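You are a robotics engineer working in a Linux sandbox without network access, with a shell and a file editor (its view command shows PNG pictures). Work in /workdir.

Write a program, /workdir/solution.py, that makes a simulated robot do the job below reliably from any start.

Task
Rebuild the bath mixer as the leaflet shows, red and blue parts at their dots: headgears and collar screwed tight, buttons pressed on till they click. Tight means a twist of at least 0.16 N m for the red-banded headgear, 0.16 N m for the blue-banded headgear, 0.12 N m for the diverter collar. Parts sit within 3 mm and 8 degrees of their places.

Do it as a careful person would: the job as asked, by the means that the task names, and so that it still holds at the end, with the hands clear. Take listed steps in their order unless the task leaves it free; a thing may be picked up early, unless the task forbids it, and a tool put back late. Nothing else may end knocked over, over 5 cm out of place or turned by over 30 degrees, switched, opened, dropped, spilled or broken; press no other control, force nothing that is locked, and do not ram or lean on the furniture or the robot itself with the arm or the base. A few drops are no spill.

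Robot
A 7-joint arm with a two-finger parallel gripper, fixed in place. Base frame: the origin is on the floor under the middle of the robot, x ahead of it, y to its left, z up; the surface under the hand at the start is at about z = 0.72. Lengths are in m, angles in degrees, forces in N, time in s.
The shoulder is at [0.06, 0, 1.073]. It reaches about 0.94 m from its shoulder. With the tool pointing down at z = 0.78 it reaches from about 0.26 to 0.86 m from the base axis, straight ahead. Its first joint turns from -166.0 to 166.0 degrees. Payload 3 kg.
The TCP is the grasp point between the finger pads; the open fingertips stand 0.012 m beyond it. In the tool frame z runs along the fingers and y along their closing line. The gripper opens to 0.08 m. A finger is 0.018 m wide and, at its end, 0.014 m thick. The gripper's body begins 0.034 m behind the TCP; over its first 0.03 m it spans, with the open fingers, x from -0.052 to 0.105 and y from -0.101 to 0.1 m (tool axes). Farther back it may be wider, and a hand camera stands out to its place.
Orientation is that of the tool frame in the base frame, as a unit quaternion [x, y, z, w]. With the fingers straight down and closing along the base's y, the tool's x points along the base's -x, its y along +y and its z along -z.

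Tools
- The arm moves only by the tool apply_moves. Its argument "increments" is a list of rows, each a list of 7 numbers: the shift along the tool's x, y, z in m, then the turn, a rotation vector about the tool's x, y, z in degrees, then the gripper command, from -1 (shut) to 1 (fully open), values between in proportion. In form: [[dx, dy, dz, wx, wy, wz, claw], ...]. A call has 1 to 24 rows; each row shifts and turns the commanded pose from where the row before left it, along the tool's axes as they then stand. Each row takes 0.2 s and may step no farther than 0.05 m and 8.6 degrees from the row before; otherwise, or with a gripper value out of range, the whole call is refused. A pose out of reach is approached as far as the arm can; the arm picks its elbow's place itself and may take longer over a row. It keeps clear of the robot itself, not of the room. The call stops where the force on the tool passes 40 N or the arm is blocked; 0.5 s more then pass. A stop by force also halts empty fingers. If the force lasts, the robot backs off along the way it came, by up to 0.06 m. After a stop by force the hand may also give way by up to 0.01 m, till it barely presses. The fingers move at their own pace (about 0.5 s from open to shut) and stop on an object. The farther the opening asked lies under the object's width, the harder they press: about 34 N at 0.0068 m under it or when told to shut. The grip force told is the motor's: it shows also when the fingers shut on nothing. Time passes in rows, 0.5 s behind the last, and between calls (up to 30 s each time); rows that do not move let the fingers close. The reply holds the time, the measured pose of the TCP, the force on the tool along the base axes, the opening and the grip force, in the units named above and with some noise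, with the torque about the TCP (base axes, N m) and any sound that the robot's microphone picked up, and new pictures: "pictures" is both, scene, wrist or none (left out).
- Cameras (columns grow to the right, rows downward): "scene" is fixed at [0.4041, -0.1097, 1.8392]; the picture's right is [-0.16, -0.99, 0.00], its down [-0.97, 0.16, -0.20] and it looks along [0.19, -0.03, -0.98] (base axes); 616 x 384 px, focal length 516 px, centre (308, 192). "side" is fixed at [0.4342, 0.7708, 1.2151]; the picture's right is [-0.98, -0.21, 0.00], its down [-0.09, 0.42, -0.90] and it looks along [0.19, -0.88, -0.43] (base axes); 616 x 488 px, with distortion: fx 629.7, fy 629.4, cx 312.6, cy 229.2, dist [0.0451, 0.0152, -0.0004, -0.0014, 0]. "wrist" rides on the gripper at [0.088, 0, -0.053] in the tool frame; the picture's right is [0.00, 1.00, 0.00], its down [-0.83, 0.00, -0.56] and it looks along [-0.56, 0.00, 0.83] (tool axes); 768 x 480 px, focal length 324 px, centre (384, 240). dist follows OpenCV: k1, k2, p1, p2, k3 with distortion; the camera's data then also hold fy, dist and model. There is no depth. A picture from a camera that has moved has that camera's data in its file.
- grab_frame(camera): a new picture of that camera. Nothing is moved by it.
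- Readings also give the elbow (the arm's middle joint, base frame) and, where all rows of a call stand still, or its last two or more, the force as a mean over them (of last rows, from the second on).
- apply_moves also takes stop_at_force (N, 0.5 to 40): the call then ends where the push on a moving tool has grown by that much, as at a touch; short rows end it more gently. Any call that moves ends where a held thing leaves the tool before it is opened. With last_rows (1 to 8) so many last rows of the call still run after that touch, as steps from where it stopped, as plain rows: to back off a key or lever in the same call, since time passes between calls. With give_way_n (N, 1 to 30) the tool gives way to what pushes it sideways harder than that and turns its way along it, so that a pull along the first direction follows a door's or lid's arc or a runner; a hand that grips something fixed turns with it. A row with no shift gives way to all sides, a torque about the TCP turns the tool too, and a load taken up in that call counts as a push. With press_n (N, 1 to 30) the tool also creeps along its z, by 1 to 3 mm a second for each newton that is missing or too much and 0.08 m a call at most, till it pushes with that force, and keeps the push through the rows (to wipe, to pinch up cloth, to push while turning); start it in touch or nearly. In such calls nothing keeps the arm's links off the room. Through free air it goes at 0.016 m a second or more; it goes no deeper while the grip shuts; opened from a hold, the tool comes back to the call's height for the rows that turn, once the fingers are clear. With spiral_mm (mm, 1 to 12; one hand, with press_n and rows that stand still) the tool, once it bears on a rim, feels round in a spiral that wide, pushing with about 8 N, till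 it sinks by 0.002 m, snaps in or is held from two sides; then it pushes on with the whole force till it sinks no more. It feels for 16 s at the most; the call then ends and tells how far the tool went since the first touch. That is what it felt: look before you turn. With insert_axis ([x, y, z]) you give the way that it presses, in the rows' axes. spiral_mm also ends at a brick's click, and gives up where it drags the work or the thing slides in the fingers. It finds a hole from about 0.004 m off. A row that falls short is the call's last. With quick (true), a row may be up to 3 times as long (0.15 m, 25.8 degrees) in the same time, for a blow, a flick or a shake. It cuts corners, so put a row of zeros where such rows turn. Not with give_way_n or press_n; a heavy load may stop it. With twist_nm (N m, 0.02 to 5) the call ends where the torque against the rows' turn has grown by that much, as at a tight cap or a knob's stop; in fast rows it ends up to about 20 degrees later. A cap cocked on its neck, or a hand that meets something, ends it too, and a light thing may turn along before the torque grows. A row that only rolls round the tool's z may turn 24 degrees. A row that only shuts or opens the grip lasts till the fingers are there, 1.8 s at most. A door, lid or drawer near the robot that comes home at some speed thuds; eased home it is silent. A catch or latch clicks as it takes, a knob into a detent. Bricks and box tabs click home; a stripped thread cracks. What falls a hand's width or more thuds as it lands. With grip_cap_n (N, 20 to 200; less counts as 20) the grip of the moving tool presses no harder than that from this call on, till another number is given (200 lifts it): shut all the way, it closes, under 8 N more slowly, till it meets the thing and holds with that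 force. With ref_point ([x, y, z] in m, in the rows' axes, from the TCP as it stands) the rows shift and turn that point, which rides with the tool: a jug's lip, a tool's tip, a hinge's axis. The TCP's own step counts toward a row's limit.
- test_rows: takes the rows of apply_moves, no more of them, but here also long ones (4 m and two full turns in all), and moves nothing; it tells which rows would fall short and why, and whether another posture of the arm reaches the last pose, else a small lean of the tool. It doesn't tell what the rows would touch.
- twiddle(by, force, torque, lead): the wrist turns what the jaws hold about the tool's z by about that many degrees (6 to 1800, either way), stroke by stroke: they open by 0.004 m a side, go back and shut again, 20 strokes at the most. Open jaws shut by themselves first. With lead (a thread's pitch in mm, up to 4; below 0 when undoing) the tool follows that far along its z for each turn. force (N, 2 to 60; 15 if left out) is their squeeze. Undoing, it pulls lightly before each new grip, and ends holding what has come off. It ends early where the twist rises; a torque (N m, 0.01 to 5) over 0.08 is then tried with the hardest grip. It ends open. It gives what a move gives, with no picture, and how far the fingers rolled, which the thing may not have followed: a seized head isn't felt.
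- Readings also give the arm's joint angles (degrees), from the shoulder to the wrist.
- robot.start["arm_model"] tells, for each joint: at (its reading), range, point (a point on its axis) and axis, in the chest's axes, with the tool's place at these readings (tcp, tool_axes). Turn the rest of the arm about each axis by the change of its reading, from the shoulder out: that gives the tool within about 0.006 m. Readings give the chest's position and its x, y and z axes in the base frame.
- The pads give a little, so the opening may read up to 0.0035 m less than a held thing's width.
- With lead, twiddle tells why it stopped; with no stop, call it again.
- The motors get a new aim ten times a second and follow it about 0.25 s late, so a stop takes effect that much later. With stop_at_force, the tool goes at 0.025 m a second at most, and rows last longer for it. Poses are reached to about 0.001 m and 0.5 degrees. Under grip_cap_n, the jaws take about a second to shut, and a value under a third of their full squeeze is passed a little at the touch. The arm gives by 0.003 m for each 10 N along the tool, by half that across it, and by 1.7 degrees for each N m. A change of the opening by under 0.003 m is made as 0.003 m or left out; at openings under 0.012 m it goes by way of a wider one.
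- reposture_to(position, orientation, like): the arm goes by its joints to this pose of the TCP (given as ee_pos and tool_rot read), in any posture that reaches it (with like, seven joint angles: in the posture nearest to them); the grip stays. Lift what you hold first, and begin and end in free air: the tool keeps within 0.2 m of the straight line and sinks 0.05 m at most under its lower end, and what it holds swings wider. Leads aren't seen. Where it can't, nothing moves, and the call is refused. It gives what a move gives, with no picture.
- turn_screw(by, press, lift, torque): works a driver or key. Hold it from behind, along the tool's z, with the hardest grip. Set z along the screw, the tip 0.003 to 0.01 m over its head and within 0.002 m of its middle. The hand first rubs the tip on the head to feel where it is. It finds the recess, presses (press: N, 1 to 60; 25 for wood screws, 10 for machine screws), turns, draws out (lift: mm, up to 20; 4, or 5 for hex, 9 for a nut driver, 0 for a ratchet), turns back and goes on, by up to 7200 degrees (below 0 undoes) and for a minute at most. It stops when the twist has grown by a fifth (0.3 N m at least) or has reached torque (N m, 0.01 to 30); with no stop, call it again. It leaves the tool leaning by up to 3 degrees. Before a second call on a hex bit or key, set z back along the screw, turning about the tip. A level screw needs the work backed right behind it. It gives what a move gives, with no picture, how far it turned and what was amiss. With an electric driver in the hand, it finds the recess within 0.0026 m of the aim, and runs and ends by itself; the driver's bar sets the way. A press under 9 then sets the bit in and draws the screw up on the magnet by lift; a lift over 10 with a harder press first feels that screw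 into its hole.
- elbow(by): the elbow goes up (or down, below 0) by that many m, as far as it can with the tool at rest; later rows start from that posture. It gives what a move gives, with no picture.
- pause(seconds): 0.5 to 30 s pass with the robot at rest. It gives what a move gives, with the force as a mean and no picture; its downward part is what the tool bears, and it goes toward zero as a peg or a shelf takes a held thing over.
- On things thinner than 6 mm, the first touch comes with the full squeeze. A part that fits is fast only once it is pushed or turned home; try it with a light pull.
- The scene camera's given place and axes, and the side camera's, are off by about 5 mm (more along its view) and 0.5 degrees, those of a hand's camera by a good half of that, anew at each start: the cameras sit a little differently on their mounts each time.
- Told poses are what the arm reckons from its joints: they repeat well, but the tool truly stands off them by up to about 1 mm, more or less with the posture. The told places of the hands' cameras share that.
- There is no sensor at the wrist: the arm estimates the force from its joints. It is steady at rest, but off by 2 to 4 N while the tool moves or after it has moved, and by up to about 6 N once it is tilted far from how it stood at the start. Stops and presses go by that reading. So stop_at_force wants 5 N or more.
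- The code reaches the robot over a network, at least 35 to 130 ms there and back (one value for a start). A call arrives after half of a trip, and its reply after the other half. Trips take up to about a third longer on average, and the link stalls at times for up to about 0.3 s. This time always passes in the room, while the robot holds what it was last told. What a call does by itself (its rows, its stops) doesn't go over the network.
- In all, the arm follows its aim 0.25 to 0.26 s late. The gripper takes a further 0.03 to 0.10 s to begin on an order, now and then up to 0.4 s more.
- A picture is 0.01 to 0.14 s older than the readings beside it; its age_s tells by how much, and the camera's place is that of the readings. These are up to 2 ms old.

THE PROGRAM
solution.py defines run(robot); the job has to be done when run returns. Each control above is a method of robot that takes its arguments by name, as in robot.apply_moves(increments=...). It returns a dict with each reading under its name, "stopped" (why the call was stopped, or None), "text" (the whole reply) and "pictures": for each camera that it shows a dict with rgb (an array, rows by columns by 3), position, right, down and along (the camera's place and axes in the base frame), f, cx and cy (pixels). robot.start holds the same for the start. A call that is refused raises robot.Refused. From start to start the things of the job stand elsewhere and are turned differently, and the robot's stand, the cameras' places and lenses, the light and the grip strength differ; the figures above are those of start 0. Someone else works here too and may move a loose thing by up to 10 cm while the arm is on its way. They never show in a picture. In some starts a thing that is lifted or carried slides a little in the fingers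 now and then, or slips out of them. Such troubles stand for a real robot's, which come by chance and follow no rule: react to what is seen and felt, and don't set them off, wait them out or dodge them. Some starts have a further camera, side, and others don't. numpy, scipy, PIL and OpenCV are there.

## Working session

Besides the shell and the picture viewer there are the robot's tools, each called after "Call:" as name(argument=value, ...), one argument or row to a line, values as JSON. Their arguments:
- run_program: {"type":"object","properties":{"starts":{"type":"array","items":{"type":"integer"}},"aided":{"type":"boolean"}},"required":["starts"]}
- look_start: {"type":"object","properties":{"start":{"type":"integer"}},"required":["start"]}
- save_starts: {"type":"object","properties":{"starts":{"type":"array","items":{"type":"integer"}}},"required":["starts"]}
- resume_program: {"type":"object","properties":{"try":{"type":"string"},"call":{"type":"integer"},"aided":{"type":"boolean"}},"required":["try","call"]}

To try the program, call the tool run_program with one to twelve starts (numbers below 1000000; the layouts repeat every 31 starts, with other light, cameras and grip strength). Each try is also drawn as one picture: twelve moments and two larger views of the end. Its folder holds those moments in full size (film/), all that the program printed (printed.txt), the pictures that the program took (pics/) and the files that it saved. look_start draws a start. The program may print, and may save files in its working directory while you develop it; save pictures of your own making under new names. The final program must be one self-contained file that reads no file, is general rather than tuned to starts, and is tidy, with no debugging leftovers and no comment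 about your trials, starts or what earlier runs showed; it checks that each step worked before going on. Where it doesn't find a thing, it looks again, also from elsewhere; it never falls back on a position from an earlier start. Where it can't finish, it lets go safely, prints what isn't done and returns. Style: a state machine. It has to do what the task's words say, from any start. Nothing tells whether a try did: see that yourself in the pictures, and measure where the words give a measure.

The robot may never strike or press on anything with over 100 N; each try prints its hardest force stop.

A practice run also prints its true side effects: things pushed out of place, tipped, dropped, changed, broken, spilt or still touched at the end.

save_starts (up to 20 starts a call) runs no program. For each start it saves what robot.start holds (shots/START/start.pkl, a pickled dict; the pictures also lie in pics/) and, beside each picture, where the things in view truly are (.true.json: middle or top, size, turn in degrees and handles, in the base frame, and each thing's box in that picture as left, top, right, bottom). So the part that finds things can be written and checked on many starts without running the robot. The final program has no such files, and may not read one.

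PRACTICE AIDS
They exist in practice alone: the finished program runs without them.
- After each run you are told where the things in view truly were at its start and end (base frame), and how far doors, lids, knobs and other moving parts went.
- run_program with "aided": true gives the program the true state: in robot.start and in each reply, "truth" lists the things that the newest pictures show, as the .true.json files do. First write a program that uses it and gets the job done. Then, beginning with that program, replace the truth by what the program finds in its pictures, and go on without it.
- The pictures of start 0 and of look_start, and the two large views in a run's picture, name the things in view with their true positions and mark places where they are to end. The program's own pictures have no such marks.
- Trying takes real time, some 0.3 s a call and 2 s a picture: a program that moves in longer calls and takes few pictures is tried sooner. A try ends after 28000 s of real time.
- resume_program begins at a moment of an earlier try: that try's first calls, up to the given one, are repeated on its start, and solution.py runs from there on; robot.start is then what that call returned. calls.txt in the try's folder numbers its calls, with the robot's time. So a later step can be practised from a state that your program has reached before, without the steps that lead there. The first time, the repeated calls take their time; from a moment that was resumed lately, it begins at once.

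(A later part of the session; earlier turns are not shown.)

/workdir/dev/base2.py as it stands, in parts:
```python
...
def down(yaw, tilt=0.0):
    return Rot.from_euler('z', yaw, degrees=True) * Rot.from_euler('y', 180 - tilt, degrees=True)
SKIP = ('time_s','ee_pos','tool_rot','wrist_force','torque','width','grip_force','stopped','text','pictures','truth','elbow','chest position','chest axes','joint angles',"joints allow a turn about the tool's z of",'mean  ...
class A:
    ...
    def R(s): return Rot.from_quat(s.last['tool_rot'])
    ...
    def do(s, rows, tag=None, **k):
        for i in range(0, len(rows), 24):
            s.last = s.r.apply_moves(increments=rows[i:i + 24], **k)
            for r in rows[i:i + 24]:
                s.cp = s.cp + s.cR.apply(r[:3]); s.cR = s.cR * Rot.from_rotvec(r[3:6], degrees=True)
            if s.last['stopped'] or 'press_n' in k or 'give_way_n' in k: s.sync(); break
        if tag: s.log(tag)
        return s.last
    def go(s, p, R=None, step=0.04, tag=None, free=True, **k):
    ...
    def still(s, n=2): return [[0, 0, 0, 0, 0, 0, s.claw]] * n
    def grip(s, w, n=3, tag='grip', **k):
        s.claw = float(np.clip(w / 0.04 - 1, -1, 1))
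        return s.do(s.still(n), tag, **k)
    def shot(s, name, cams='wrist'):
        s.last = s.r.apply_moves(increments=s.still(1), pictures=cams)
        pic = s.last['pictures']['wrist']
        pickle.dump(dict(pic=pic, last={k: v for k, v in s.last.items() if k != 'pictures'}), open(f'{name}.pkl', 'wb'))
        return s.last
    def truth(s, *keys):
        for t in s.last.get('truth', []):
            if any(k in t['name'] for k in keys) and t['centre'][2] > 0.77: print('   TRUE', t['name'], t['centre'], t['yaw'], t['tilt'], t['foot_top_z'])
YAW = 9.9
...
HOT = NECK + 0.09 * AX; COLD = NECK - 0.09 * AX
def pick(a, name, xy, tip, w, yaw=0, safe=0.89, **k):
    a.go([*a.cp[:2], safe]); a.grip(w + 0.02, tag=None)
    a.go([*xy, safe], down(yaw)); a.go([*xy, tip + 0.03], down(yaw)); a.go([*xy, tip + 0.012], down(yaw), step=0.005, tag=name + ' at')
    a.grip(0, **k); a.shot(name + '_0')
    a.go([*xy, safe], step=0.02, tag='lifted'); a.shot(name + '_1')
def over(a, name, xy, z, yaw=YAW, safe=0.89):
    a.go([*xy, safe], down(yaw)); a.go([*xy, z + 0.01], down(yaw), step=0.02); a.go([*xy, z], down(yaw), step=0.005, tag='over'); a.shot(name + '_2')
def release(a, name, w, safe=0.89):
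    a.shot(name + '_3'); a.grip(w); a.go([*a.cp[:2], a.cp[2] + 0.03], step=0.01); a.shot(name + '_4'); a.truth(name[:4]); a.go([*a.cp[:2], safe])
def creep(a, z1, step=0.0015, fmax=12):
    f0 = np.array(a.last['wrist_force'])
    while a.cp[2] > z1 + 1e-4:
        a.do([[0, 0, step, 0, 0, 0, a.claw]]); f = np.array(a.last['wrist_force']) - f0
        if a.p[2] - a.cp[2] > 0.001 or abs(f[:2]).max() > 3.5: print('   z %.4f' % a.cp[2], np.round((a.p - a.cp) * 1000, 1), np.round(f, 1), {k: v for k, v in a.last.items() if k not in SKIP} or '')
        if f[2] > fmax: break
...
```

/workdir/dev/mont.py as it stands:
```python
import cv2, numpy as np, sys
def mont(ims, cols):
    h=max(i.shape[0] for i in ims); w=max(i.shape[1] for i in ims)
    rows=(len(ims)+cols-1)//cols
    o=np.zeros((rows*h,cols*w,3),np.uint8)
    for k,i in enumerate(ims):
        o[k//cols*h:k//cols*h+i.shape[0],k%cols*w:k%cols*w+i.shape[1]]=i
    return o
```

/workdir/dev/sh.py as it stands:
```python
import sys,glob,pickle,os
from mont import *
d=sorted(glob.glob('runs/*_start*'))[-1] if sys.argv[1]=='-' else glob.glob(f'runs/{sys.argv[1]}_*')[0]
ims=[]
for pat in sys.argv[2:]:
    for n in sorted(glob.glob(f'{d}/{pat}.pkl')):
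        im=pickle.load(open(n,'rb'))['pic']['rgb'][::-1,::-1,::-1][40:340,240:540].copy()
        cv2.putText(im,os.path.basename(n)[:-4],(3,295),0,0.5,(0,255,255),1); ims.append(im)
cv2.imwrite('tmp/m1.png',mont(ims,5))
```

Call:
resume_program(
  try="010_start0",
  call=201,
  aided=true,
)

```text
start 0: the program ran to its end; ended at 476 s after 81 calls; force stops 0; side effects: none; picture: runs/012_start0/film.png
truly, at the start (base frame, m): bath mixer body middle [0.665, -0.084, 0.766], turned -80.0 degrees; tap jumper middle [0.58, 0.27, 0.737], turned -90.0 degrees; fibre sealing ring middle [0.58, 0.15, 0.734], turned -90.0 degrees; bell shroud middle [0.65, 0.15, 0.742], turned -90.0 degrees; crosshead handle middle [0.708, 0.268, 0.732], turned -45.0 degrees; tap jumper middle [0.58, -0.31, 0.737], turned -90.0 degrees; fibre sealing ring middle [0.58, -0.43, 0.734], turned -90.0 degrees; bell shroud middle [0.65, -0.43, 0.742], turned -90.0 degrees; crosshead handle middle [0.708, -0.312, 0.732], turned -45.0 degrees; diverter piston middle [0.716, 0.138, 0.747], turned -90.0 degrees; red-banded headgear middle [0.64, 0.27, 0.754], turned -90.0 degrees; red tap button middle [0.714, 0.198, 0.73], turned -90.0 degrees; blue-banded headgear middle [0.64, -0.31, 0.754], turned -90.0 degrees; blue tap button middle [0.714, -0.382, 0.73], turned -90.0 degrees; diverter collar middle [0.716, -0.442, 0.731], turned -90.0 degrees; hot tap tray middle [0.648, 0.21, 0.728], turned -90.0 degrees
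truly, at the end (base frame, m): bath mixer body middle [0.665, -0.084, 0.766], turned -80.0 degrees; fibre sealing ring middle [0.681, 0.011, 0.797], turned -80.0 degrees; bell shroud middle [0.65, 0.15, 0.742], turned -90.0 degrees; crosshead handle middle [0.708, 0.268, 0.732], turned -45.0 degrees; tap jumper middle [0.711, -0.167, 0.802], turned -80.0 degrees; fibre sealing ring middle [0.711, -0.167, 0.797], turned -80.0 degrees; bell shroud middle [0.65, -0.43, 0.742], turned -90.0 degrees; crosshead handle middle [0.708, -0.312, 0.732], turned -45.0 degrees; diverter piston middle [0.696, -0.079, 0.813], turned -80.0 degrees; red-banded headgear middle [0.68, 0.01, 0.826], turned -95.0 degrees; red tap button middle [0.714, 0.198, 0.73], turned -90.0 degrees; blue-banded headgear middle [0.64, -0.31, 0.754], turned -90.0 degrees; blue tap button middle [0.714, -0.382, 0.73], turned -90.0 degrees; diverter collar middle [0.695, -0.079, 0.809], turned -76.0 degrees; hot tap tray middle [0.648, 0.21, 0.728], turned -90.0 degrees; tile sponge middle [1.0, -0.04, 0.997]
tw 0.04 rolled 6.6 [-0.02, -0.06, -0.03] 0.0284 0.1 stopped in row 4: the torque grew by the amount asked; the commanded p [] [(-35.0, [0.796, 0.856])]
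tw 0.07 rolled 44.8 [-0.07, -0.32, -0.05] 0.0284 0.1  [] [(-35.0, [0.796, 0.856])]
tw 0.1 rolled 45.3 [0.07, -0.27, -0.06] 0.0284 0.0  [] [(-35.0, [0.796, 0.856])]
tw 0.14 rolled 45.1 [-0.06, -0.24, 0.04] 0.0284 0.1  [] [(-35.0, [0.796, 0.856])]
tw 0.1 rolled 38.1 [0.09, -0.16, 0.01] 0.0169 34.2 stopped in row 14: the torque grew by the amount asked; the commanded  [] [(-73.0, [0.796, 0.856])]
tw 0.15 rolled 10.4 [0.07, -0.34, -0.16] 0.0172 34.0 stopped in row 5: the torque grew by the amount asked; the commanded p [] [(-79.0, [0.796, 0.856])]
tw 0.2 rolled 24.8 [0.11, -0.03, -0.15] 0.0169 33.9 stopped in row 9: the torque grew by the amount asked; the commanded p [] [(-84.0, [0.796, 0.856])]
tw 0.25 rolled 1.9 [0.11, -0.2, 0.05] 0.0169 34.4 stopped in row 3: the torque grew by the amount asked; the commanded p [] [(-84.0, [0.796, 0.856])]
tw 0.3 rolled 59.4 [-0.03, -0.12, 0.14] 0.0172 33.6  [] [(-85.0, [0.796, 0.856])]
tw 0.4 rolled 60.0 [-0.18, 0.03, 0.12] 0.0172 33.9  [] [(-86.0, [0.796, 0.856])]
tw 0.2 rolled 6.1 [0.12, -0.24, -0.22] 0.0233 34.2 stopped in row 4: the torque grew by the amount asked; the commanded p [] [(-86.0, [0.796, 0.856])]
tw 0.3 rolled 2.8 [-0.08, -0.16, -0.15] 0.0233 34.1 stopped in row 3: the torque grew by the amount asked; the commanded p [] [(-88.0, [0.796, 0.856])]
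tw 0.4 rolled 2.5 [0.02, -0.11, -0.19] 0.0233 33.7 stopped in row 3: the torque grew by the amount asked; the commanded p [] [(-90.0, [0.796, 0.856])]
tw 0.5 rolled 2.1 [0.02, -0.04, -0.21] 0.0233 33.9 stopped in row 3: the torque grew by the amount asked; the commanded p [] [(-92.0, [0.796, 0.856])]
tw 0.7 rolled 3.8 [0.14, -0.28, 0.15] 0.0235 34.0 stopped in row 3: the torque grew by the amount asked; the commanded p [] [(-94.0, [0.796, 0.856])]
tw 1.0 rolled 44.8 [0.16, -0.25, -0.01] 0.026 33.9  [] [(-95.0, [0.796, 0.856])]
```

```bash
cd /workdir; cat $(ls -d runs/*_start* | tail -1)/printed.txt | cut -c1-250 | head -7
```

```text
tw 0.04 rolled 6.6 [-0.02, -0.06, -0.03] 0.0284 0.1 stopped in row 4: the torque grew by the amount asked; the commanded p [] [(-35.0, [0.796, 0.856])]
tw 0.07 rolled 44.8 [-0.07, -0.32, -0.05] 0.0284 0.1  [] [(-35.0, [0.796, 0.856])]
tw 0.1 rolled 45.3 [0.07, -0.27, -0.06] 0.0284 0.0  [] [(-35.0, [0.796, 0.856])]
tw 0.14 rolled 45.1 [-0.06, -0.24, 0.04] 0.0284 0.1  [] [(-35.0, [0.796, 0.856])]
tw 0.1 rolled 38.1 [0.09, -0.16, 0.01] 0.0169 34.2 stopped in row 14: the torque grew by the amount asked; the commanded  [] [(-73.0, [0.796, 0.856])]
tw 0.15 rolled 10.4 [0.07, -0.34, -0.16] 0.0172 34.0 stopped in row 5: the torque grew by the amount asked; the commanded p [] [(-79.0, [0.796, 0.856])]
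tw 0.2 rolled 24.8 [0.11, -0.03, -0.15] 0.0169 33.9 stopped in row 9: the torque grew by the amount asked; the commanded p [] [(-84.0, [0.796, 0.856])]
```

```bash
cd /workdir; tail -1 runs/010_start0/calls.txt; cat > dev/ex5.py <<'E'
def run(robot):
    a = A(robot)
    for i in range(4): a.go([0.66, -0.1, 0.92 + 0.01 * i], down(0))
    for xy, tap, n in [((0.708, 0.268), HOT, 'a'), ((0.7075, -0.3125), COLD, 'b')]:
        pick(a, 'handle' + n, xy, 0.7265, 0.036, safe=0.90)
        over(a, 'handle' + n, tap, 0.859 + 0.0145, yaw=YAW + (45 if n == 'b' else -45), safe=0.90)
        creep(a, 0.825 + 0.0145, 0.002, 8)
        release(a, 'handle' + n, 0.045, safe=0.90); a.truth('handle')
    for xy, tap, n in [((0.714, 0.198), HOT, 'a'), ((0.7135, -0.3825), COLD, 'b')]:
        pick(a, 'button' + n, xy, 0.7265, 0.02, safe=0.90)
        over(a, 'button' + n, tap, 0.859 + 0.0145, safe=0.90)
        creep(a, 0.835 + 0.0145, 0.001, 28)
        release(a, 'button' + n, 0.04, safe=0.90); a.truth('button')
E
cat dev/base2.py dev/ex5.py > solution.py
```

```text
321 549.1 s apply_moves
```

Call:
resume_program(
  try="010_start0",
  call=321,
  aided=true,
)

```text
start 0: the program ran to its end; ended at 700 s after 144 calls; force stops 0; side effects: none; picture: runs/013_start0/film.png
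truly, at the start (base frame, m): bath mixer body middle [0.665, -0.084, 0.766], turned -80.0 degrees; tap jumper middle [0.58, 0.27, 0.737], turned -90.0 degrees; fibre sealing ring middle [0.58, 0.15, 0.734], turned -90.0 degrees; bell shroud middle [0.65, 0.15, 0.742], turned -90.0 degrees; crosshead handle middle [0.708, 0.268, 0.732], turned -45.0 degrees; tap jumper middle [0.58, -0.31, 0.737], turned -90.0 degrees; fibre sealing ring middle [0.58, -0.43, 0.734], turned -90.0 degrees; bell shroud middle [0.65, -0.43, 0.742], turned -90.0 degrees; crosshead handle middle [0.708, -0.312, 0.732], turned -45.0 degrees; diverter piston middle [0.716, 0.138, 0.747], turned -90.0 degrees; red-banded headgear middle [0.64, 0.27, 0.754], turned -90.0 degrees; red tap button middle [0.714, 0.198, 0.73], turned -90.0 degrees; blue-banded headgear middle [0.64, -0.31, 0.754], turned -90.0 degrees; blue tap button middle [0.714, -0.382, 0.73], turned -90.0 degrees; diverter collar middle [0.716, -0.442, 0.731], turned -90.0 degrees; hot tap tray middle [0.648, 0.21, 0.728], turned -90.0 degrees
truly, at the end (base frame, m): bath mixer body middle [0.665, -0.084, 0.766], turned -80.0 degrees; fibre sealing ring middle [0.681, 0.01, 0.797], turned -80.0 degrees; bell shroud middle [0.681, 0.01, 0.813], turned -80.0 degrees; crosshead handle middle [0.681, 0.01, 0.84], turned -79.0 degrees; tap jumper middle [0.711, -0.168, 0.802], turned -80.0 degrees; fibre sealing ring middle [0.711, -0.168, 0.797], turned -82.0 degrees; bell shroud middle [0.71, -0.168, 0.813], turned -84.0 degrees; crosshead handle middle [0.711, -0.168, 0.84], turned 8.0 degrees; diverter piston middle [0.696, -0.079, 0.813], turned -80.0 degrees; red-banded headgear middle [0.68, 0.01, 0.826], turned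 -35.0 degrees; red tap button middle [0.68, 0.01, 0.855], turned -80.0 degrees; blue-banded headgear middle [0.71, -0.168, 0.826], turned -50.0 degrees; blue tap button middle [0.71, -0.168, 0.855], turned -80.0 degrees; diverter collar middle [0.695, -0.079, 0.809], turned -76.0 degrees; cold tap tray middle [0.648, -0.371, 0.728], turned -90.0 degrees; tile sponge middle [1.0, -0.04, 0.997]
.4] 
   z 0.8605 [ 1.  -0.2  3.6] [-2.3 -0.5  8.4] 
   z 0.8595 [ 1.  -0.2  4.5] [-3.3 -0.4 10.4] 
   z 0.8585 [ 0.6 -0.2  4.8] [-3.1  0.1 10. ] {'heard': 'snap'}
   z 0.8575 [ 0.6 -0.2  5.8] [-4.5  0.1 12.2] 
   z 0.8565 [ 0.6 -0.2  6.7] [-5.4  0.1 14.1] 
   z 0.8555 [ 0.7 -0.2  7.7] [-6.5  0.  16.1] 
   z 0.8545 [ 0.7 -0.2  8.7] [-7.3  0.  18. ] 
   z 0.8535 [ 0.7 -0.2  9.6] [-8.1  0.  20. ] 
   z 0.8525 [ 0.7 -0.2 10.5] [-8.9  0.  21.9] 
   z 0.8515 [ 0.7 -0.2 11.5] [-9.9  0.  23.9] 
   z 0.8505 [ 0.8 -0.2 12.5] [-10.9   0.   26.1] 
   z 0.8495 [ 0.8 -0.2 13.4] [-11.9  -0.1  28.1] 
grip t 654.6 [0.6813, 0.01, 0.8629] [-9.9 -0.2 -0. ] F [-0.4, 0.6, -0.1] T [-0.19, 0.01, 0.08] w 0.0405 g 0.1  
   TRUE red tap button [0.68, 0.01, 0.855] -80.0 0 [0.849, 0.861]
   TRUE red tap button [0.68, 0.01, 0.855] -80.0 0 [0.849, 0.861]
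buttonb at t 665.0 [0.7137, -0.3824, 0.7377] [0.1 0.2 0.1] F [-1.7, -1.2, 0.1] T [0.12, -0.23, 0.06] w 0.0405 g 0.1  
grip t 666.4 [0.7136, -0.3823, 0.7376] [0.1 0.2 0.1] F [-1.8, -1.2, 0.0] T [0.11, -0.23, 0.05] w 0.0196 g 34.1  
lifted t 669.5 [0.7137, -0.3826, 0.8981] [-0.   0.2  0.1] F [-1.6, -0.9, -1.9] T [0.08, -0.29, -0.15] w 0.0196 g 33.6  
over t 674.0 [0.7123, -0.1673, 0.8724] [-9.8  0.   0. ] F [-1.8, -0.7, -0.7] T [0.11, -0.12, 0.07] w 0.0196 g 34.1  
   z 0.8665 [ 0.1 -0.3  1.3] [-1.9  0.5  6.9] 
   z 0.8655 [-0.2 -0.4  2. ] [-2.6  0.3  6.8] 
   z 0.8645 [-0.3 -0.4  2.8] [-5.9  1.5 10. ] 
   z 0.8635 [-0.3 -0.4  3.7] [-6.7  1.7 11.7] 
   z 0.8615 [-0.9 -0.4  0.6] [-3.5 -0.1  4.2] 
   z 0.8605 [-0.9 -0.4  1.6] [-3.2  0.   6. ] 
   z 0.8595 [-0.9 -0.4  2.5] [-4.1  0.2  7.8] 
   z 0.8585 [-0.9 -0.4  3.5] [-4.9  0.5  9.7] 
   z 0.8575 [-0.9 -0.4  4.6] [-5.9  0.7 11.5] 
   z 0.8565 [-0.9 -0.4  5.6] [-6.7  1.  13.3] 
   z 0.8555 [-0.9 -0.4  6.6] [-7.6  1.2 15.2] 
   z 0.8545 [-0.9 -0.4  7.6] [-8.3  1.4 17. ] 
   z 0.8535 [-0.9 -0.4  8.5] [-9.1  1.6 18.9] 
   z 0.8525 [-0.9 -0.4  9.5] [-10.1   1.8  20.6] 
   z 0.8515 [-0.9 -0.4 10.6] [-11.    2.1  22.4] 
   z 0.8505 [-0.9 -0.4 11.5] [-12.    2.3  24.4] 
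   z 0.8495 [-0.8 -0.4 12.4] [-12.4   2.5  25.8] 
grip t 696.7 [0.7106, -0.1677, 0.8619] [-9.6 -0.4 -0.2] F [-0.7, 0.1, 0.5] T [0.04, -0.06, -0.02] w 0.0396 g 0.0  
   TRUE red tap button [0.68, 0.01, 0.855] -80.0 0 [0.849, 0.861]
   TRUE blue tap button [0.71, -0.168, 0.855] -80.0 0 [0.849, 0.861]
   TRUE red tap button [0.68, 0.01, 0.855] -80.0 0 [0.849, 0.861]
   TRUE blue tap button [0.71, -0.168, 0.855] -80.0 0 [0.849, 0.861]
```

```bash
cd /workdir; cat $(ls -d runs/*_start* | tail -1)/printed.txt | cut -c1-200 | head -48; python3 dev/sh.py - 'handlea_*' 'button*'
```

```text
handlea at t 561.7 [0.7082, 0.2681, 0.7396] [ 0.  -0.2 -0. ] F [-1.2, 0.1, 1.2] T [0.1, -0.13, 0.05] w 0.0561 g 0.1  
grip t 563.0 [0.7082, 0.268, 0.7398] [ 0.  0. -0.] F [-1.4, 0.2, 1.3] T [0.11, -0.07, 0.04] w 0.0312 g 33.7  
lifted t 566.3 [0.7088, 0.2673, 0.9002] [ 0.   0.1 -0. ] F [1.3, -1.3, -0.6] T [0.08, 0.09, 0.0] w 0.0312 g 33.5  
over t 571.0 [0.6814, 0.0096, 0.8742] [35.2  0.1 -0. ] F [0.2, -1.0, -0.6] T [0.12, 0.06, 0.18] w 0.0312 g 33.0  
   z 0.8675 [ 0.5 -0.3  2.1] [-2.1  0.8  2.9] 
   z 0.8455 [ 0.3 -0.4  2.2] [-3.4  0.7  6.7] 
   z 0.8435 [ 0.3 -0.4  4.2] [-5.3  0.6 11. ] 
grip t 585.9 [0.6807, 0.0098, 0.8477] [35.2  0.1 -0. ] F [-1.6, -0.5, 2.2] T [0.02, -0.1, 0.08] w 0.0451 g 0.1  
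   TRUE crosshead handle [0.681, 0.01, 0.84] -80.0 0 [0.832, 0.848]
   TRUE crosshead handle [0.681, 0.01, 0.84] -80.0 0 [0.832, 0.848]
handleb at t 596.2 [0.7072, -0.3121, 0.739] [0.2 0.2 0.1] F [-1.9, 0.3, 0.3] T [-0.11, -0.16, 0.07] w 0.0561 g 0.1  
grip t 597.6 [0.7074, -0.3122, 0.738] [0.2 0.2 0.1] F [-2.1, -0.3, 0.9] T [-0.02, -0.14, 0.07] w 0.0317 g 33.6  
lifted t 600.8 [0.7076, -0.3124, 0.8997] [0.2 0.2 0.1] F [-2.2, -0.9, -1.4] T [0.1, -0.18, -0.22] w 0.0317 g 33.5  
over t 605.4 [0.7119, -0.1674, 0.8734] [-54.8   0.   -0.3] F [-0.3, 0.3, -0.2] T [0.0, -0.1, 0.19] w 0.0315 g 33.6  
   z 0.8655 [ 0.1 -0.3  2.3] [-2.1  0.4  4.6] 
   z 0.8635 [-0.1 -0.3  4.1] [-3.7  0.7  8.2] 
grip t 613.1 [0.7112, -0.1676, 0.8669] [-54.8   0.   -0.3] F [-0.8, 0.1, 0.4] T [0.03, -0.11, 0.1] w 0.0444 g 0.1  
   TRUE crosshead handle [0.681, 0.01, 0.84] -80.0 0 [0.832, 0.848]
   TRUE crosshead handle [0.711, -0.168, 0.84] 8.0 0 [0.832, 0.848]
   TRUE crosshead handle [0.681, 0.01, 0.84] -80.0 0 [0.832, 0.848]
   TRUE crosshead handle [0.711, -0.168, 0.84] 8.0 0 [0.832, 0.848]
buttona at t 623.6 [0.715, 0.1977, 0.7382] [0.1 0.2 0.2] F [-2.8, 0.7, 1.3] T [-0.07, -0.22, 0.2] w 0.0405 g 0.0  
grip t 625.0 [0.7149, 0.1977, 0.7382] [0.1 0.2 0.2] F [-2.9, 0.7, 1.4] T [-0.06, -0.22, 0.2] w 0.0194 g 33.2  
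lifted t 628.1 [0.7145, 0.1978, 0.8994] [0.1 0.3 0.2] F [-0.3, -0.8, -1.9] T [0.19, 0.04, -0.12] w 0.0194 g 34.3  
over t 632.4 [0.6813, 0.0103, 0.8733] [-9.8  0.1  0. ] F [-2.1, 0.9, 0.6] T [-0.14, -0.09, 0.13] w 0.0194 g 33.4  
   z 0.8625 [0.9 0.  1.7] [-0.1 -0.4  4.3] 
   z 0.8615 [ 1.  -0.1  2.6] [-1.3 -0.5  6.4] 
   z 0.8605 [ 1.  -0.2  3.6] [-2.3 -0.5  8.4] 
   z 0.8595 [ 1.  -0.2  4.5] [-3.3 -0.4 10.4] 
   z 0.8585 [ 0.6 -0.2  4.8] [-3.1  0.1 10. ] {'heard': 'snap'}
   z 0.8575 [ 0.6 -0.2  5.8] [-4.5  0.1 12.2] 
   z 0.8565 [ 0.6 -0.2  6.7] [-5.4  0.1 14.1] 
   z 0.8555 [ 0.7 -0.2  7.7] [-6.5  0.  16.1] 
   z 0.8545 [ 0.7 -0.2  8.7] [-7.3  0.  18. ] 
   z 0.8535 [ 0.7 -0.2  9.6] [-8.1  0.  20. ] 
   z 0.8525 [ 0.7 -0.2 10.5] [-8.9  0.  21.9] 
   z 0.8515 [ 0.7 -0.2 11.5] [-9.9  0.  23.9] 
   z 0.8505 [ 0.8 -0.2 12.5] [-10.9   0.   26.1] 
   z 0.8495 [ 0.8 -0.2 13.4] [-11.9  -0.1  28.1] 
grip t 654.6 [0.6813, 0.01, 0.8629] [-9.9 -0.2 -0. ] F [-0.4, 0.6, -0.1] T [-0.19, 0.01, 0.08] w 0.0405 g 0.1  
   TRUE red tap button [0.68, 0.01, 0.855] -80.0 0 [0.849, 0.861]
   TRUE red tap button [0.68, 0.01, 0.855] -80.0 0 [0.849, 0.861]
buttonb at t 665.0 [0.7137, -0.3824, 0.7377] [0.1 0.2 0.1] F [-1.7, -1.2, 0.1] T [0.12, -0.23, 0.06] w 0.0405 g 0.1  
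grip t 666.4 [0.7136, -0.3823, 0.7376] [0.1 0.2 0.1] F [-1.8, -1.2, 0.0] T [0.11, -0.23, 0.05] w 0.0196 g 34.1  
lifted t 669.5 [0.7137, -0.3826, 0.8981] [-0.   0.2  0.1] F [-1.6, -0.9, -1.9] T [0.08, -0.29, -0.15] w 0.0196 g 33.6  
over t 674.0 [0.7123, -0.1673, 0.8724] [-9.8  0.   0. ] F [-1.8, -0.7, -0.7] T [0.11, -0.12, 0.07] w 0.0196 g 34.1  
   z 0.8665 [ 0.1 -0.3  1.3] [-1.9  0.5  6.9] 
   z 0.8655 [-0.2 -0.4  2. ] [-2.6  0.3  6.8] 
```

View /workdir/tmp/m1.png

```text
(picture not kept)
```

```bash
cd /workdir
cat > dev/ex5.py <<'E'
def yawof(a, key):
    r = a.r.grab_frame(camera='wrist')
    return [(t['yaw'], t['foot_top_z'], t['centre']) for t in r['truth'] if key in t['name']]
def roll(a): return np.round((down(0).inv() * a.R).as_euler('zyx', degrees=True)[0], 1)
def rep(a, p, R, like=None):
    t0 = a.last['time_s']
    a.last = a.r.reposture_to(position=list(map(float, p)), orientation=list(map(float, R.as_quat())), like=like or a.last['joint angles']); a.cp = np.array(p, float); a.cR = R; a.k = 99
    print('rep', round(a.last['time_s'] - t0, 1), np.round((a.p - p) * 1000, 1), np.round((R.inv() * a.R).as_rotvec(degrees=True), 2), a.last['joint angles'], a.last['stopped'])
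def run(robot):
    a = A(robot)
    for k in range(3):
        rep(a, [0.66 + 0.01 * k, 0.05 * k, 0.90], down(10 * k), like=[0, 30, 0, 100, 0, 45, 0] if k else None)
        e = []
        for i in range(10):
            a.go([0.62 + 0.01 * i, -0.3 + 0.6 * (i % 2), 0.88 + 0.003 * i], down(0)); e.append((a.p - a.cp) * 1000)
        print(np.round(np.mean(e[::2], 0), 2), np.round(np.mean(e[1::2], 0), 2), np.round(np.std(e, 0), 2), a.last['joint angles'])
    rep(a, a.cp + [0, 0, 0.001], down(0))
    pick(a, 'head', (0.64, 0.27), 0.7395, 0.024, yaw=0)
    over(a, 'head', HOT + [0.002, 0.001], 0.818 + 0.0275, yaw=60)
    a.go([*a.cp[:2], 0.79 + 0.0275], step=0.003, stop_at_force=9, tag='in')
    a.do(a.still(1), 'spiral', press_n=8, spiral_mm=4)
    print(yawof(a, 'red-b'))
    a.grip(0.04, tag=None)
    rep(a, [*HOT, 0.8275], down(60)); a.go([*HOT, 0.8275], down(120))
    tot = 0
    for s in range(9):
        a.grip(0, n=1, tag=None); w = a.last['width']; r0 = roll(a); t0 = a.last['time_s']
        a.do([[0, 0, 0.0015 / 48, 0, 0, 7.5, a.claw]] * 24, twist_nm=0.15)
        d = (roll(a) - r0 + 20) % 360 - 20; tot += d
        print('stroke', w, round(tot), round(a.last['time_s'] - t0, 1), a.last['ee_pos'], a.last['wrist_force'], (a.last['stopped'] or '')[:200], yawof(a, 'red-b'))
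        if a.last['stopped']: break
        a.grip(0.036, n=1, tag=None); a.do([[0, 0, 0, 0, 0, -22.5, a.claw]] * 8)
    for tw in [0.15, 0.2, 0.25, 0.3, 0.35]:
        r0 = roll(a); a.do([[0, 0, 0, 0, 0, 1, a.claw]] * 20, twist_nm=tw); print(tw, round(roll(a) - r0, 1), bool(a.last['stopped']), a.last['torque'], yawof(a, 'red-b'))
        a.grip(0.036, n=1, tag=None); a.grip(0, n=1, tag=None)
    a.grip(0.04); a.go([*a.cp[:2], 0.9])
    rep(a, [0.539, -0.385, 0.88], down(90)); a.grip(0.025)
    a.go([0.539, -0.385, 0.741], step=0.01, stop_at_force=10, tag='rim'); a.grip(0); a.shot('tray_0')
    a.go([0.439, -0.385, 0.741], step=0.006, tag='pulled'); a.shot('tray_1'); a.grip(0.025); a.go([0.439, -0.385, 0.9])
E
cat dev/base2.py dev/ex5.py > solution.py
```

```text
(no output)
```

Call:
resume_program(
  try="009_start0",
  call=175,
  aided=true,
)

```text
start 0: the program ran to its end; ended at 518 s after 97 calls; force stops 0; side effects: none; picture: runs/014_start0/film.png
truly, at the start (base frame, m): bath mixer body middle [0.665, -0.084, 0.766], turned -80.0 degrees; tap jumper middle [0.58, 0.27, 0.737], turned -90.0 degrees; fibre sealing ring middle [0.58, 0.15, 0.734], turned -90.0 degrees; bell shroud middle [0.65, 0.15, 0.742], turned -90.0 degrees; crosshead handle middle [0.708, 0.268, 0.732], turned -45.0 degrees; tap jumper middle [0.58, -0.31, 0.737], turned -90.0 degrees; fibre sealing ring middle [0.58, -0.43, 0.734], turned -90.0 degrees; bell shroud middle [0.65, -0.43, 0.742], turned -90.0 degrees; crosshead handle middle [0.708, -0.312, 0.732], turned -45.0 degrees; diverter piston middle [0.716, 0.138, 0.747], turned -90.0 degrees; red-banded headgear middle [0.64, 0.27, 0.754], turned -90.0 degrees; red tap button middle [0.714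, 0.198, 0.73], turned -90.0 degrees; blue-banded headgear middle [0.64, -0.31, 0.754], turned -90.0 degrees; blue tap button middle [0.714, -0.382, 0.73], turned -90.0 degrees; diverter collar middle [0.716, -0.442, 0.731], turned -90.0 degrees; hot tap tray middle [0.648, 0.21, 0.728], turned -90.0 degrees
truly, at the end (base frame, m): bath mixer body middle [0.665, -0.084, 0.766], turned -80.0 degrees; tap jumper middle [0.68, 0.01, 0.802], turned -79.0 degrees; fibre sealing ring middle [0.68, 0.011, 0.797], turned -79.0 degrees; bell shroud middle [0.65, 0.15, 0.742], turned -90.0 degrees; crosshead handle middle [0.708, 0.268, 0.732], turned -45.0 degrees; tap jumper middle [0.711, -0.167, 0.802], turned -80.0 degrees; fibre sealing ring middle [0.711, -0.167, 0.797], turned -80.0 degrees; bell shroud middle [0.549, -0.43, 0.742], turned -90.0 degrees; crosshead handle middle [0.607, -0.312, 0.732], turned -45.0 degrees; diverter piston middle [0.695, -0.079, 0.813], turned -80.0 degrees; red-banded headgear middle [0.804, 0.066, 0.731], turned 42.0 degrees; red tap button middle [0.714, 0.198, 0.73], turned -90.0 degrees; blue-banded headgear middle [0.54, -0.31, 0.754], turned -90.0 degrees; blue tap button middle [0.613, -0.383, 0.73], turned -90.0 degrees; diverter collar middle [0.695, -0.079, 0.809], turned -76.0 degrees; cold tap tray middle [0.547, -0.37, 0.728], turned -90.0 degrees
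9  
over t 410.5 [0.6826, 0.0118, 0.8453] [-60.    0.2  -0. ] F [-0.3, -0.1, 1.2] T [0.02, -0.03, 0.2] w 0.0233 g 33.5  
in t 412.8 [0.6837, 0.0114, 0.8427] [-60.    0.2  -0. ] F [-1.8, -0.7, -0.8] T [0.0, -0.2, 0.09] w 0.0233 g 34.5 stopped in row 5: the force on the tool changed by as much as was asked; the commanded pose now lies on the row's line, as far along as the tool got {'stopped in row 5': "the force on the tool changed by as much as was asked; the commanded pose now lies on the row's line, as far along as the tool got"}
spiral t 430.0 [0.6895, 0.0107, 0.8421] [-60.    0.1   0.1] F [-2.8, -0.1, 8.6] T [-0.08, 0.03, -0.02] w 0.0233 g 33.0  {'the tool went since the first touch': [0.006, -0.0006, -0.0004]}
[(-30.0, [0.814, 0.876], [0.69, 0.011, 0.845])]
rep 0.8 [ 0.2  0.3 -0.3] [-0.06  0.1  -0.  ] [-7.6, 32.9, 8.8, 111.1, -8.2, 36.7, -53.6] None
stroke 0.0 181 5.8 [0.6808, 0.0102, 0.8275] [-1.1, 0.1, 0.9]  [(42.0, [0.704, 0.758], [0.804, 0.066, 0.731])]
stroke 0.0 361 7.3 [0.6808, 0.0107, 0.8276] [-0.3, -1.1, 1.3]  [(42.0, [0.704, 0.758], [0.804, 0.066, 0.731])]
stroke 0.0 379 1.3 [0.6809, 0.0097, 0.8273] [-0.7, 0.2, 0.4] stopped in row 4: the torque grew by the amount asked; the commanded pose is now the measured one [(42.0, [0.704, 0.758], [0.804, 0.066, 0.731])]
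0.15 20.1 False [-0.02, -0.19, 0.08] [(42.0, [0.704, 0.758], [0.804, 0.066, 0.731])]
0.2 19.8 False [-0.01, -0.13, 0.05] [(42.0, [0.704, 0.758], [0.804, 0.066, 0.731])]
0.25 20.2 False [0.02, -0.21, -0.06] [(42.0, [0.704, 0.758], [0.804, 0.066, 0.731])]
0.3 19.9 False [-0.06, -0.06, -0.04] [(42.0, [0.704, 0.758], [0.804, 0.066, 0.731])]
0.35 19.9 False [0.01, 0.01, -0.03] [(42.0, [0.704, 0.758], [0.804, 0.066, 0.731])]
grip t 496.0 [0.6807, 0.0091, 0.8272] [-2.2  0.   0. ] F [0.0, 0.2, -0.9] T [-0.11, 0.08, -0.02] w 0.04 g 0.1  
rep 3.6 [-0.2 -0.4 -0.3] [0.   0.   0.16] [-95.6, 50.4, 64.4, 109.1, -54.6, 58.4, -96.0] None
grip t 501.8 [0.5389, -0.3853, 0.8797] [-89.8   0.   -0. ] F [-1.1, -0.7, 0.6] T [0.14, 0.09, 0.0] w 0.0251 g 0.1  
rim t 508.0 [0.539, -0.3854, 0.7406] [-89.8   0.   -0. ] F [0.8, -1.6, 1.6] T [0.12, 0.04, 0.07] w 0.0251 g 0.2  
grip t 509.4 [0.5391, -0.3854, 0.7408] [-89.8   0.   -0. ] F [0.9, -1.5, 2.2] T [0.32, 0.04, 0.16] w 0.0026 g 33.9  
pulled t 514.1 [0.4386, -0.3849, 0.741] [-89.8   0.   -0. ] F [1.5, 0.0, 0.9] T [0.3, 0.04, 0.11] w 0.0026 g 33.7  
grip t 516.3 [0.4386, -0.385, 0.741] [-89.8   0.   -0. ] F [0.4, 0.3, 0.6] T [0.08, 0.06, 0.06] w 0.0246 g 0.0
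```

```bash
cd /workdir; cat $(ls -d runs/*_start* | tail -1)/printed.txt | cut -c1-420 | head -22
```

```text
rep 1.5 [-0.4  0.6  0.2] [-0.11 -0.23 -0.11] [8.9, 21.7, -9.1, 116.4, 5.2, 41.9, -3.6] None
[-1.3   0.14  0.78] [-1.92 -0.22  0.8 ] [1.25 0.5  0.73] [26.6, 38.9, -2.0, 85.9, 1.3, 55.4, 24.3]
rep 1.5 [ 0.2 -0.5  0.1] [-0.11 -0.01  0.02] [12.5, 23.6, -8.3, 113.3, 5.0, 43.5, -8.7] None
[-1.4   0.04  1.1 ] [-1.96  0.04  1.02] [1.16 0.47 0.7 ] [29.2, 39.1, -5.4, 85.7, 4.1, 55.6, 22.6]
rep 1.5 [ 0.1 -0.1  0.1] [ 0.25 -0.07 -0.04] [4.4, 25.7, 5.1, 109.7, -3.4, 44.6, -8.6] None
[-1.46  0.14  0.74] [-1.32  0.56  1.18] [1.05 0.36 0.73] [21.4, 39.1, 4.5, 85.4, -3.7, 55.8, 27.1]
rep 0.8 [0.4 0.  0.3] [ 0.11  0.11 -0.  ] [21.2, 39.7, 4.5, 84.6, -3.6, 55.9, 26.8] None
head at t 401.3 [0.64, 0.2703, 0.7521] [-0.   0.1  0.2] F [-0.4, 1.5, 0.8] T [-0.21, -0.12, 0.15] w 0.0444 g 0.0  
grip t 402.6 [0.6398, 0.2701, 0.7519] [-0.   0.1  0.2] F [-0.2, 1.6, 0.9] T [-0.21, -0.07, 0.16] w 0.0233 g 34.0  
lifted t 405.4 [0.6396, 0.2703, 0.8908] [-0.   0.1  0.1] F [-0.9, -2.4, -0.8] T [0.32, -0.15, -0.11] w 0.0233 g 33.9  
over t 410.5 [0.6826, 0.0118, 0.8453] [-60.    0.2  -0. ] F [-0.3, -0.1, 1.2] T [0.02, -0.03, 0.2] w 0.0233 g 33.5  
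in t 412.8 [0.6837, 0.0114, 0.8427] [-60.    0.2  -0. ] F [-1.8, -0.7, -0.8] T [0.0, -0.2, 0.09] w 0.0233 g 34.5 stopped in row 5: the force on the tool changed by as much as was asked; the commanded pose now lies on the row's line, as far along as the tool got {'stopped in row 5': "the force on the tool changed by as much as was asked; the commanded pose now lies on the row's line, as far along as the tool got"}
spiral t 430.0 [0.6895, 0.0107, 0.8421] [-60.    0.1   0.1] F [-2.8, -0.1, 8.6] T [-0.08, 0.03, -0.02] w 0.0233 g 33.0  {'the tool went since the first touch': [0.006, -0.0006, -0.0004]}
[(-30.0, [0.814, 0.876], [0.69, 0.011, 0.845])]
rep 0.8 [ 0.2  0.3 -0.3] [-0.06  0.1  -0.  ] [-7.6, 32.9, 8.8, 111.1, -8.2, 36.7, -53.6] None
stroke 0.0 181 5.8 [0.6808, 0.0102, 0.8275] [-1.1, 0.1, 0.9]  [(42.0, [0.704, 0.758], [0.804, 0.066, 0.731])]
stroke 0.0 361 7.3 [0.6808, 0.0107, 0.8276] [-0.3, -1.1, 1.3]  [(42.0, [0.704, 0.758], [0.804, 0.066, 0.731])]
stroke 0.0 379 1.3 [0.6809, 0.0097, 0.8273] [-0.7, 0.2, 0.4] stopped in row 4: the torque grew by the amount asked; the commanded pose is now the measured one [(42.0, [0.704, 0.758], [0.804, 0.066, 0.731])]
0.15 20.1 False [-0.02, -0.19, 0.08] [(42.0, [0.704, 0.758], [0.804, 0.066, 0.731])]
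0.2 19.8 False [-0.01, -0.13, 0.05] [(42.0, [0.704, 0.758], [0.804, 0.066, 0.731])]
0.25 20.2 False [0.02, -0.21, -0.06] [(42.0, [0.704, 0.758], [0.804, 0.066, 0.731])]
0.3 19.9 False [-0.06, -0.06, -0.04] [(42.0, [0.704, 0.758], [0.804, 0.066, 0.731])]
```

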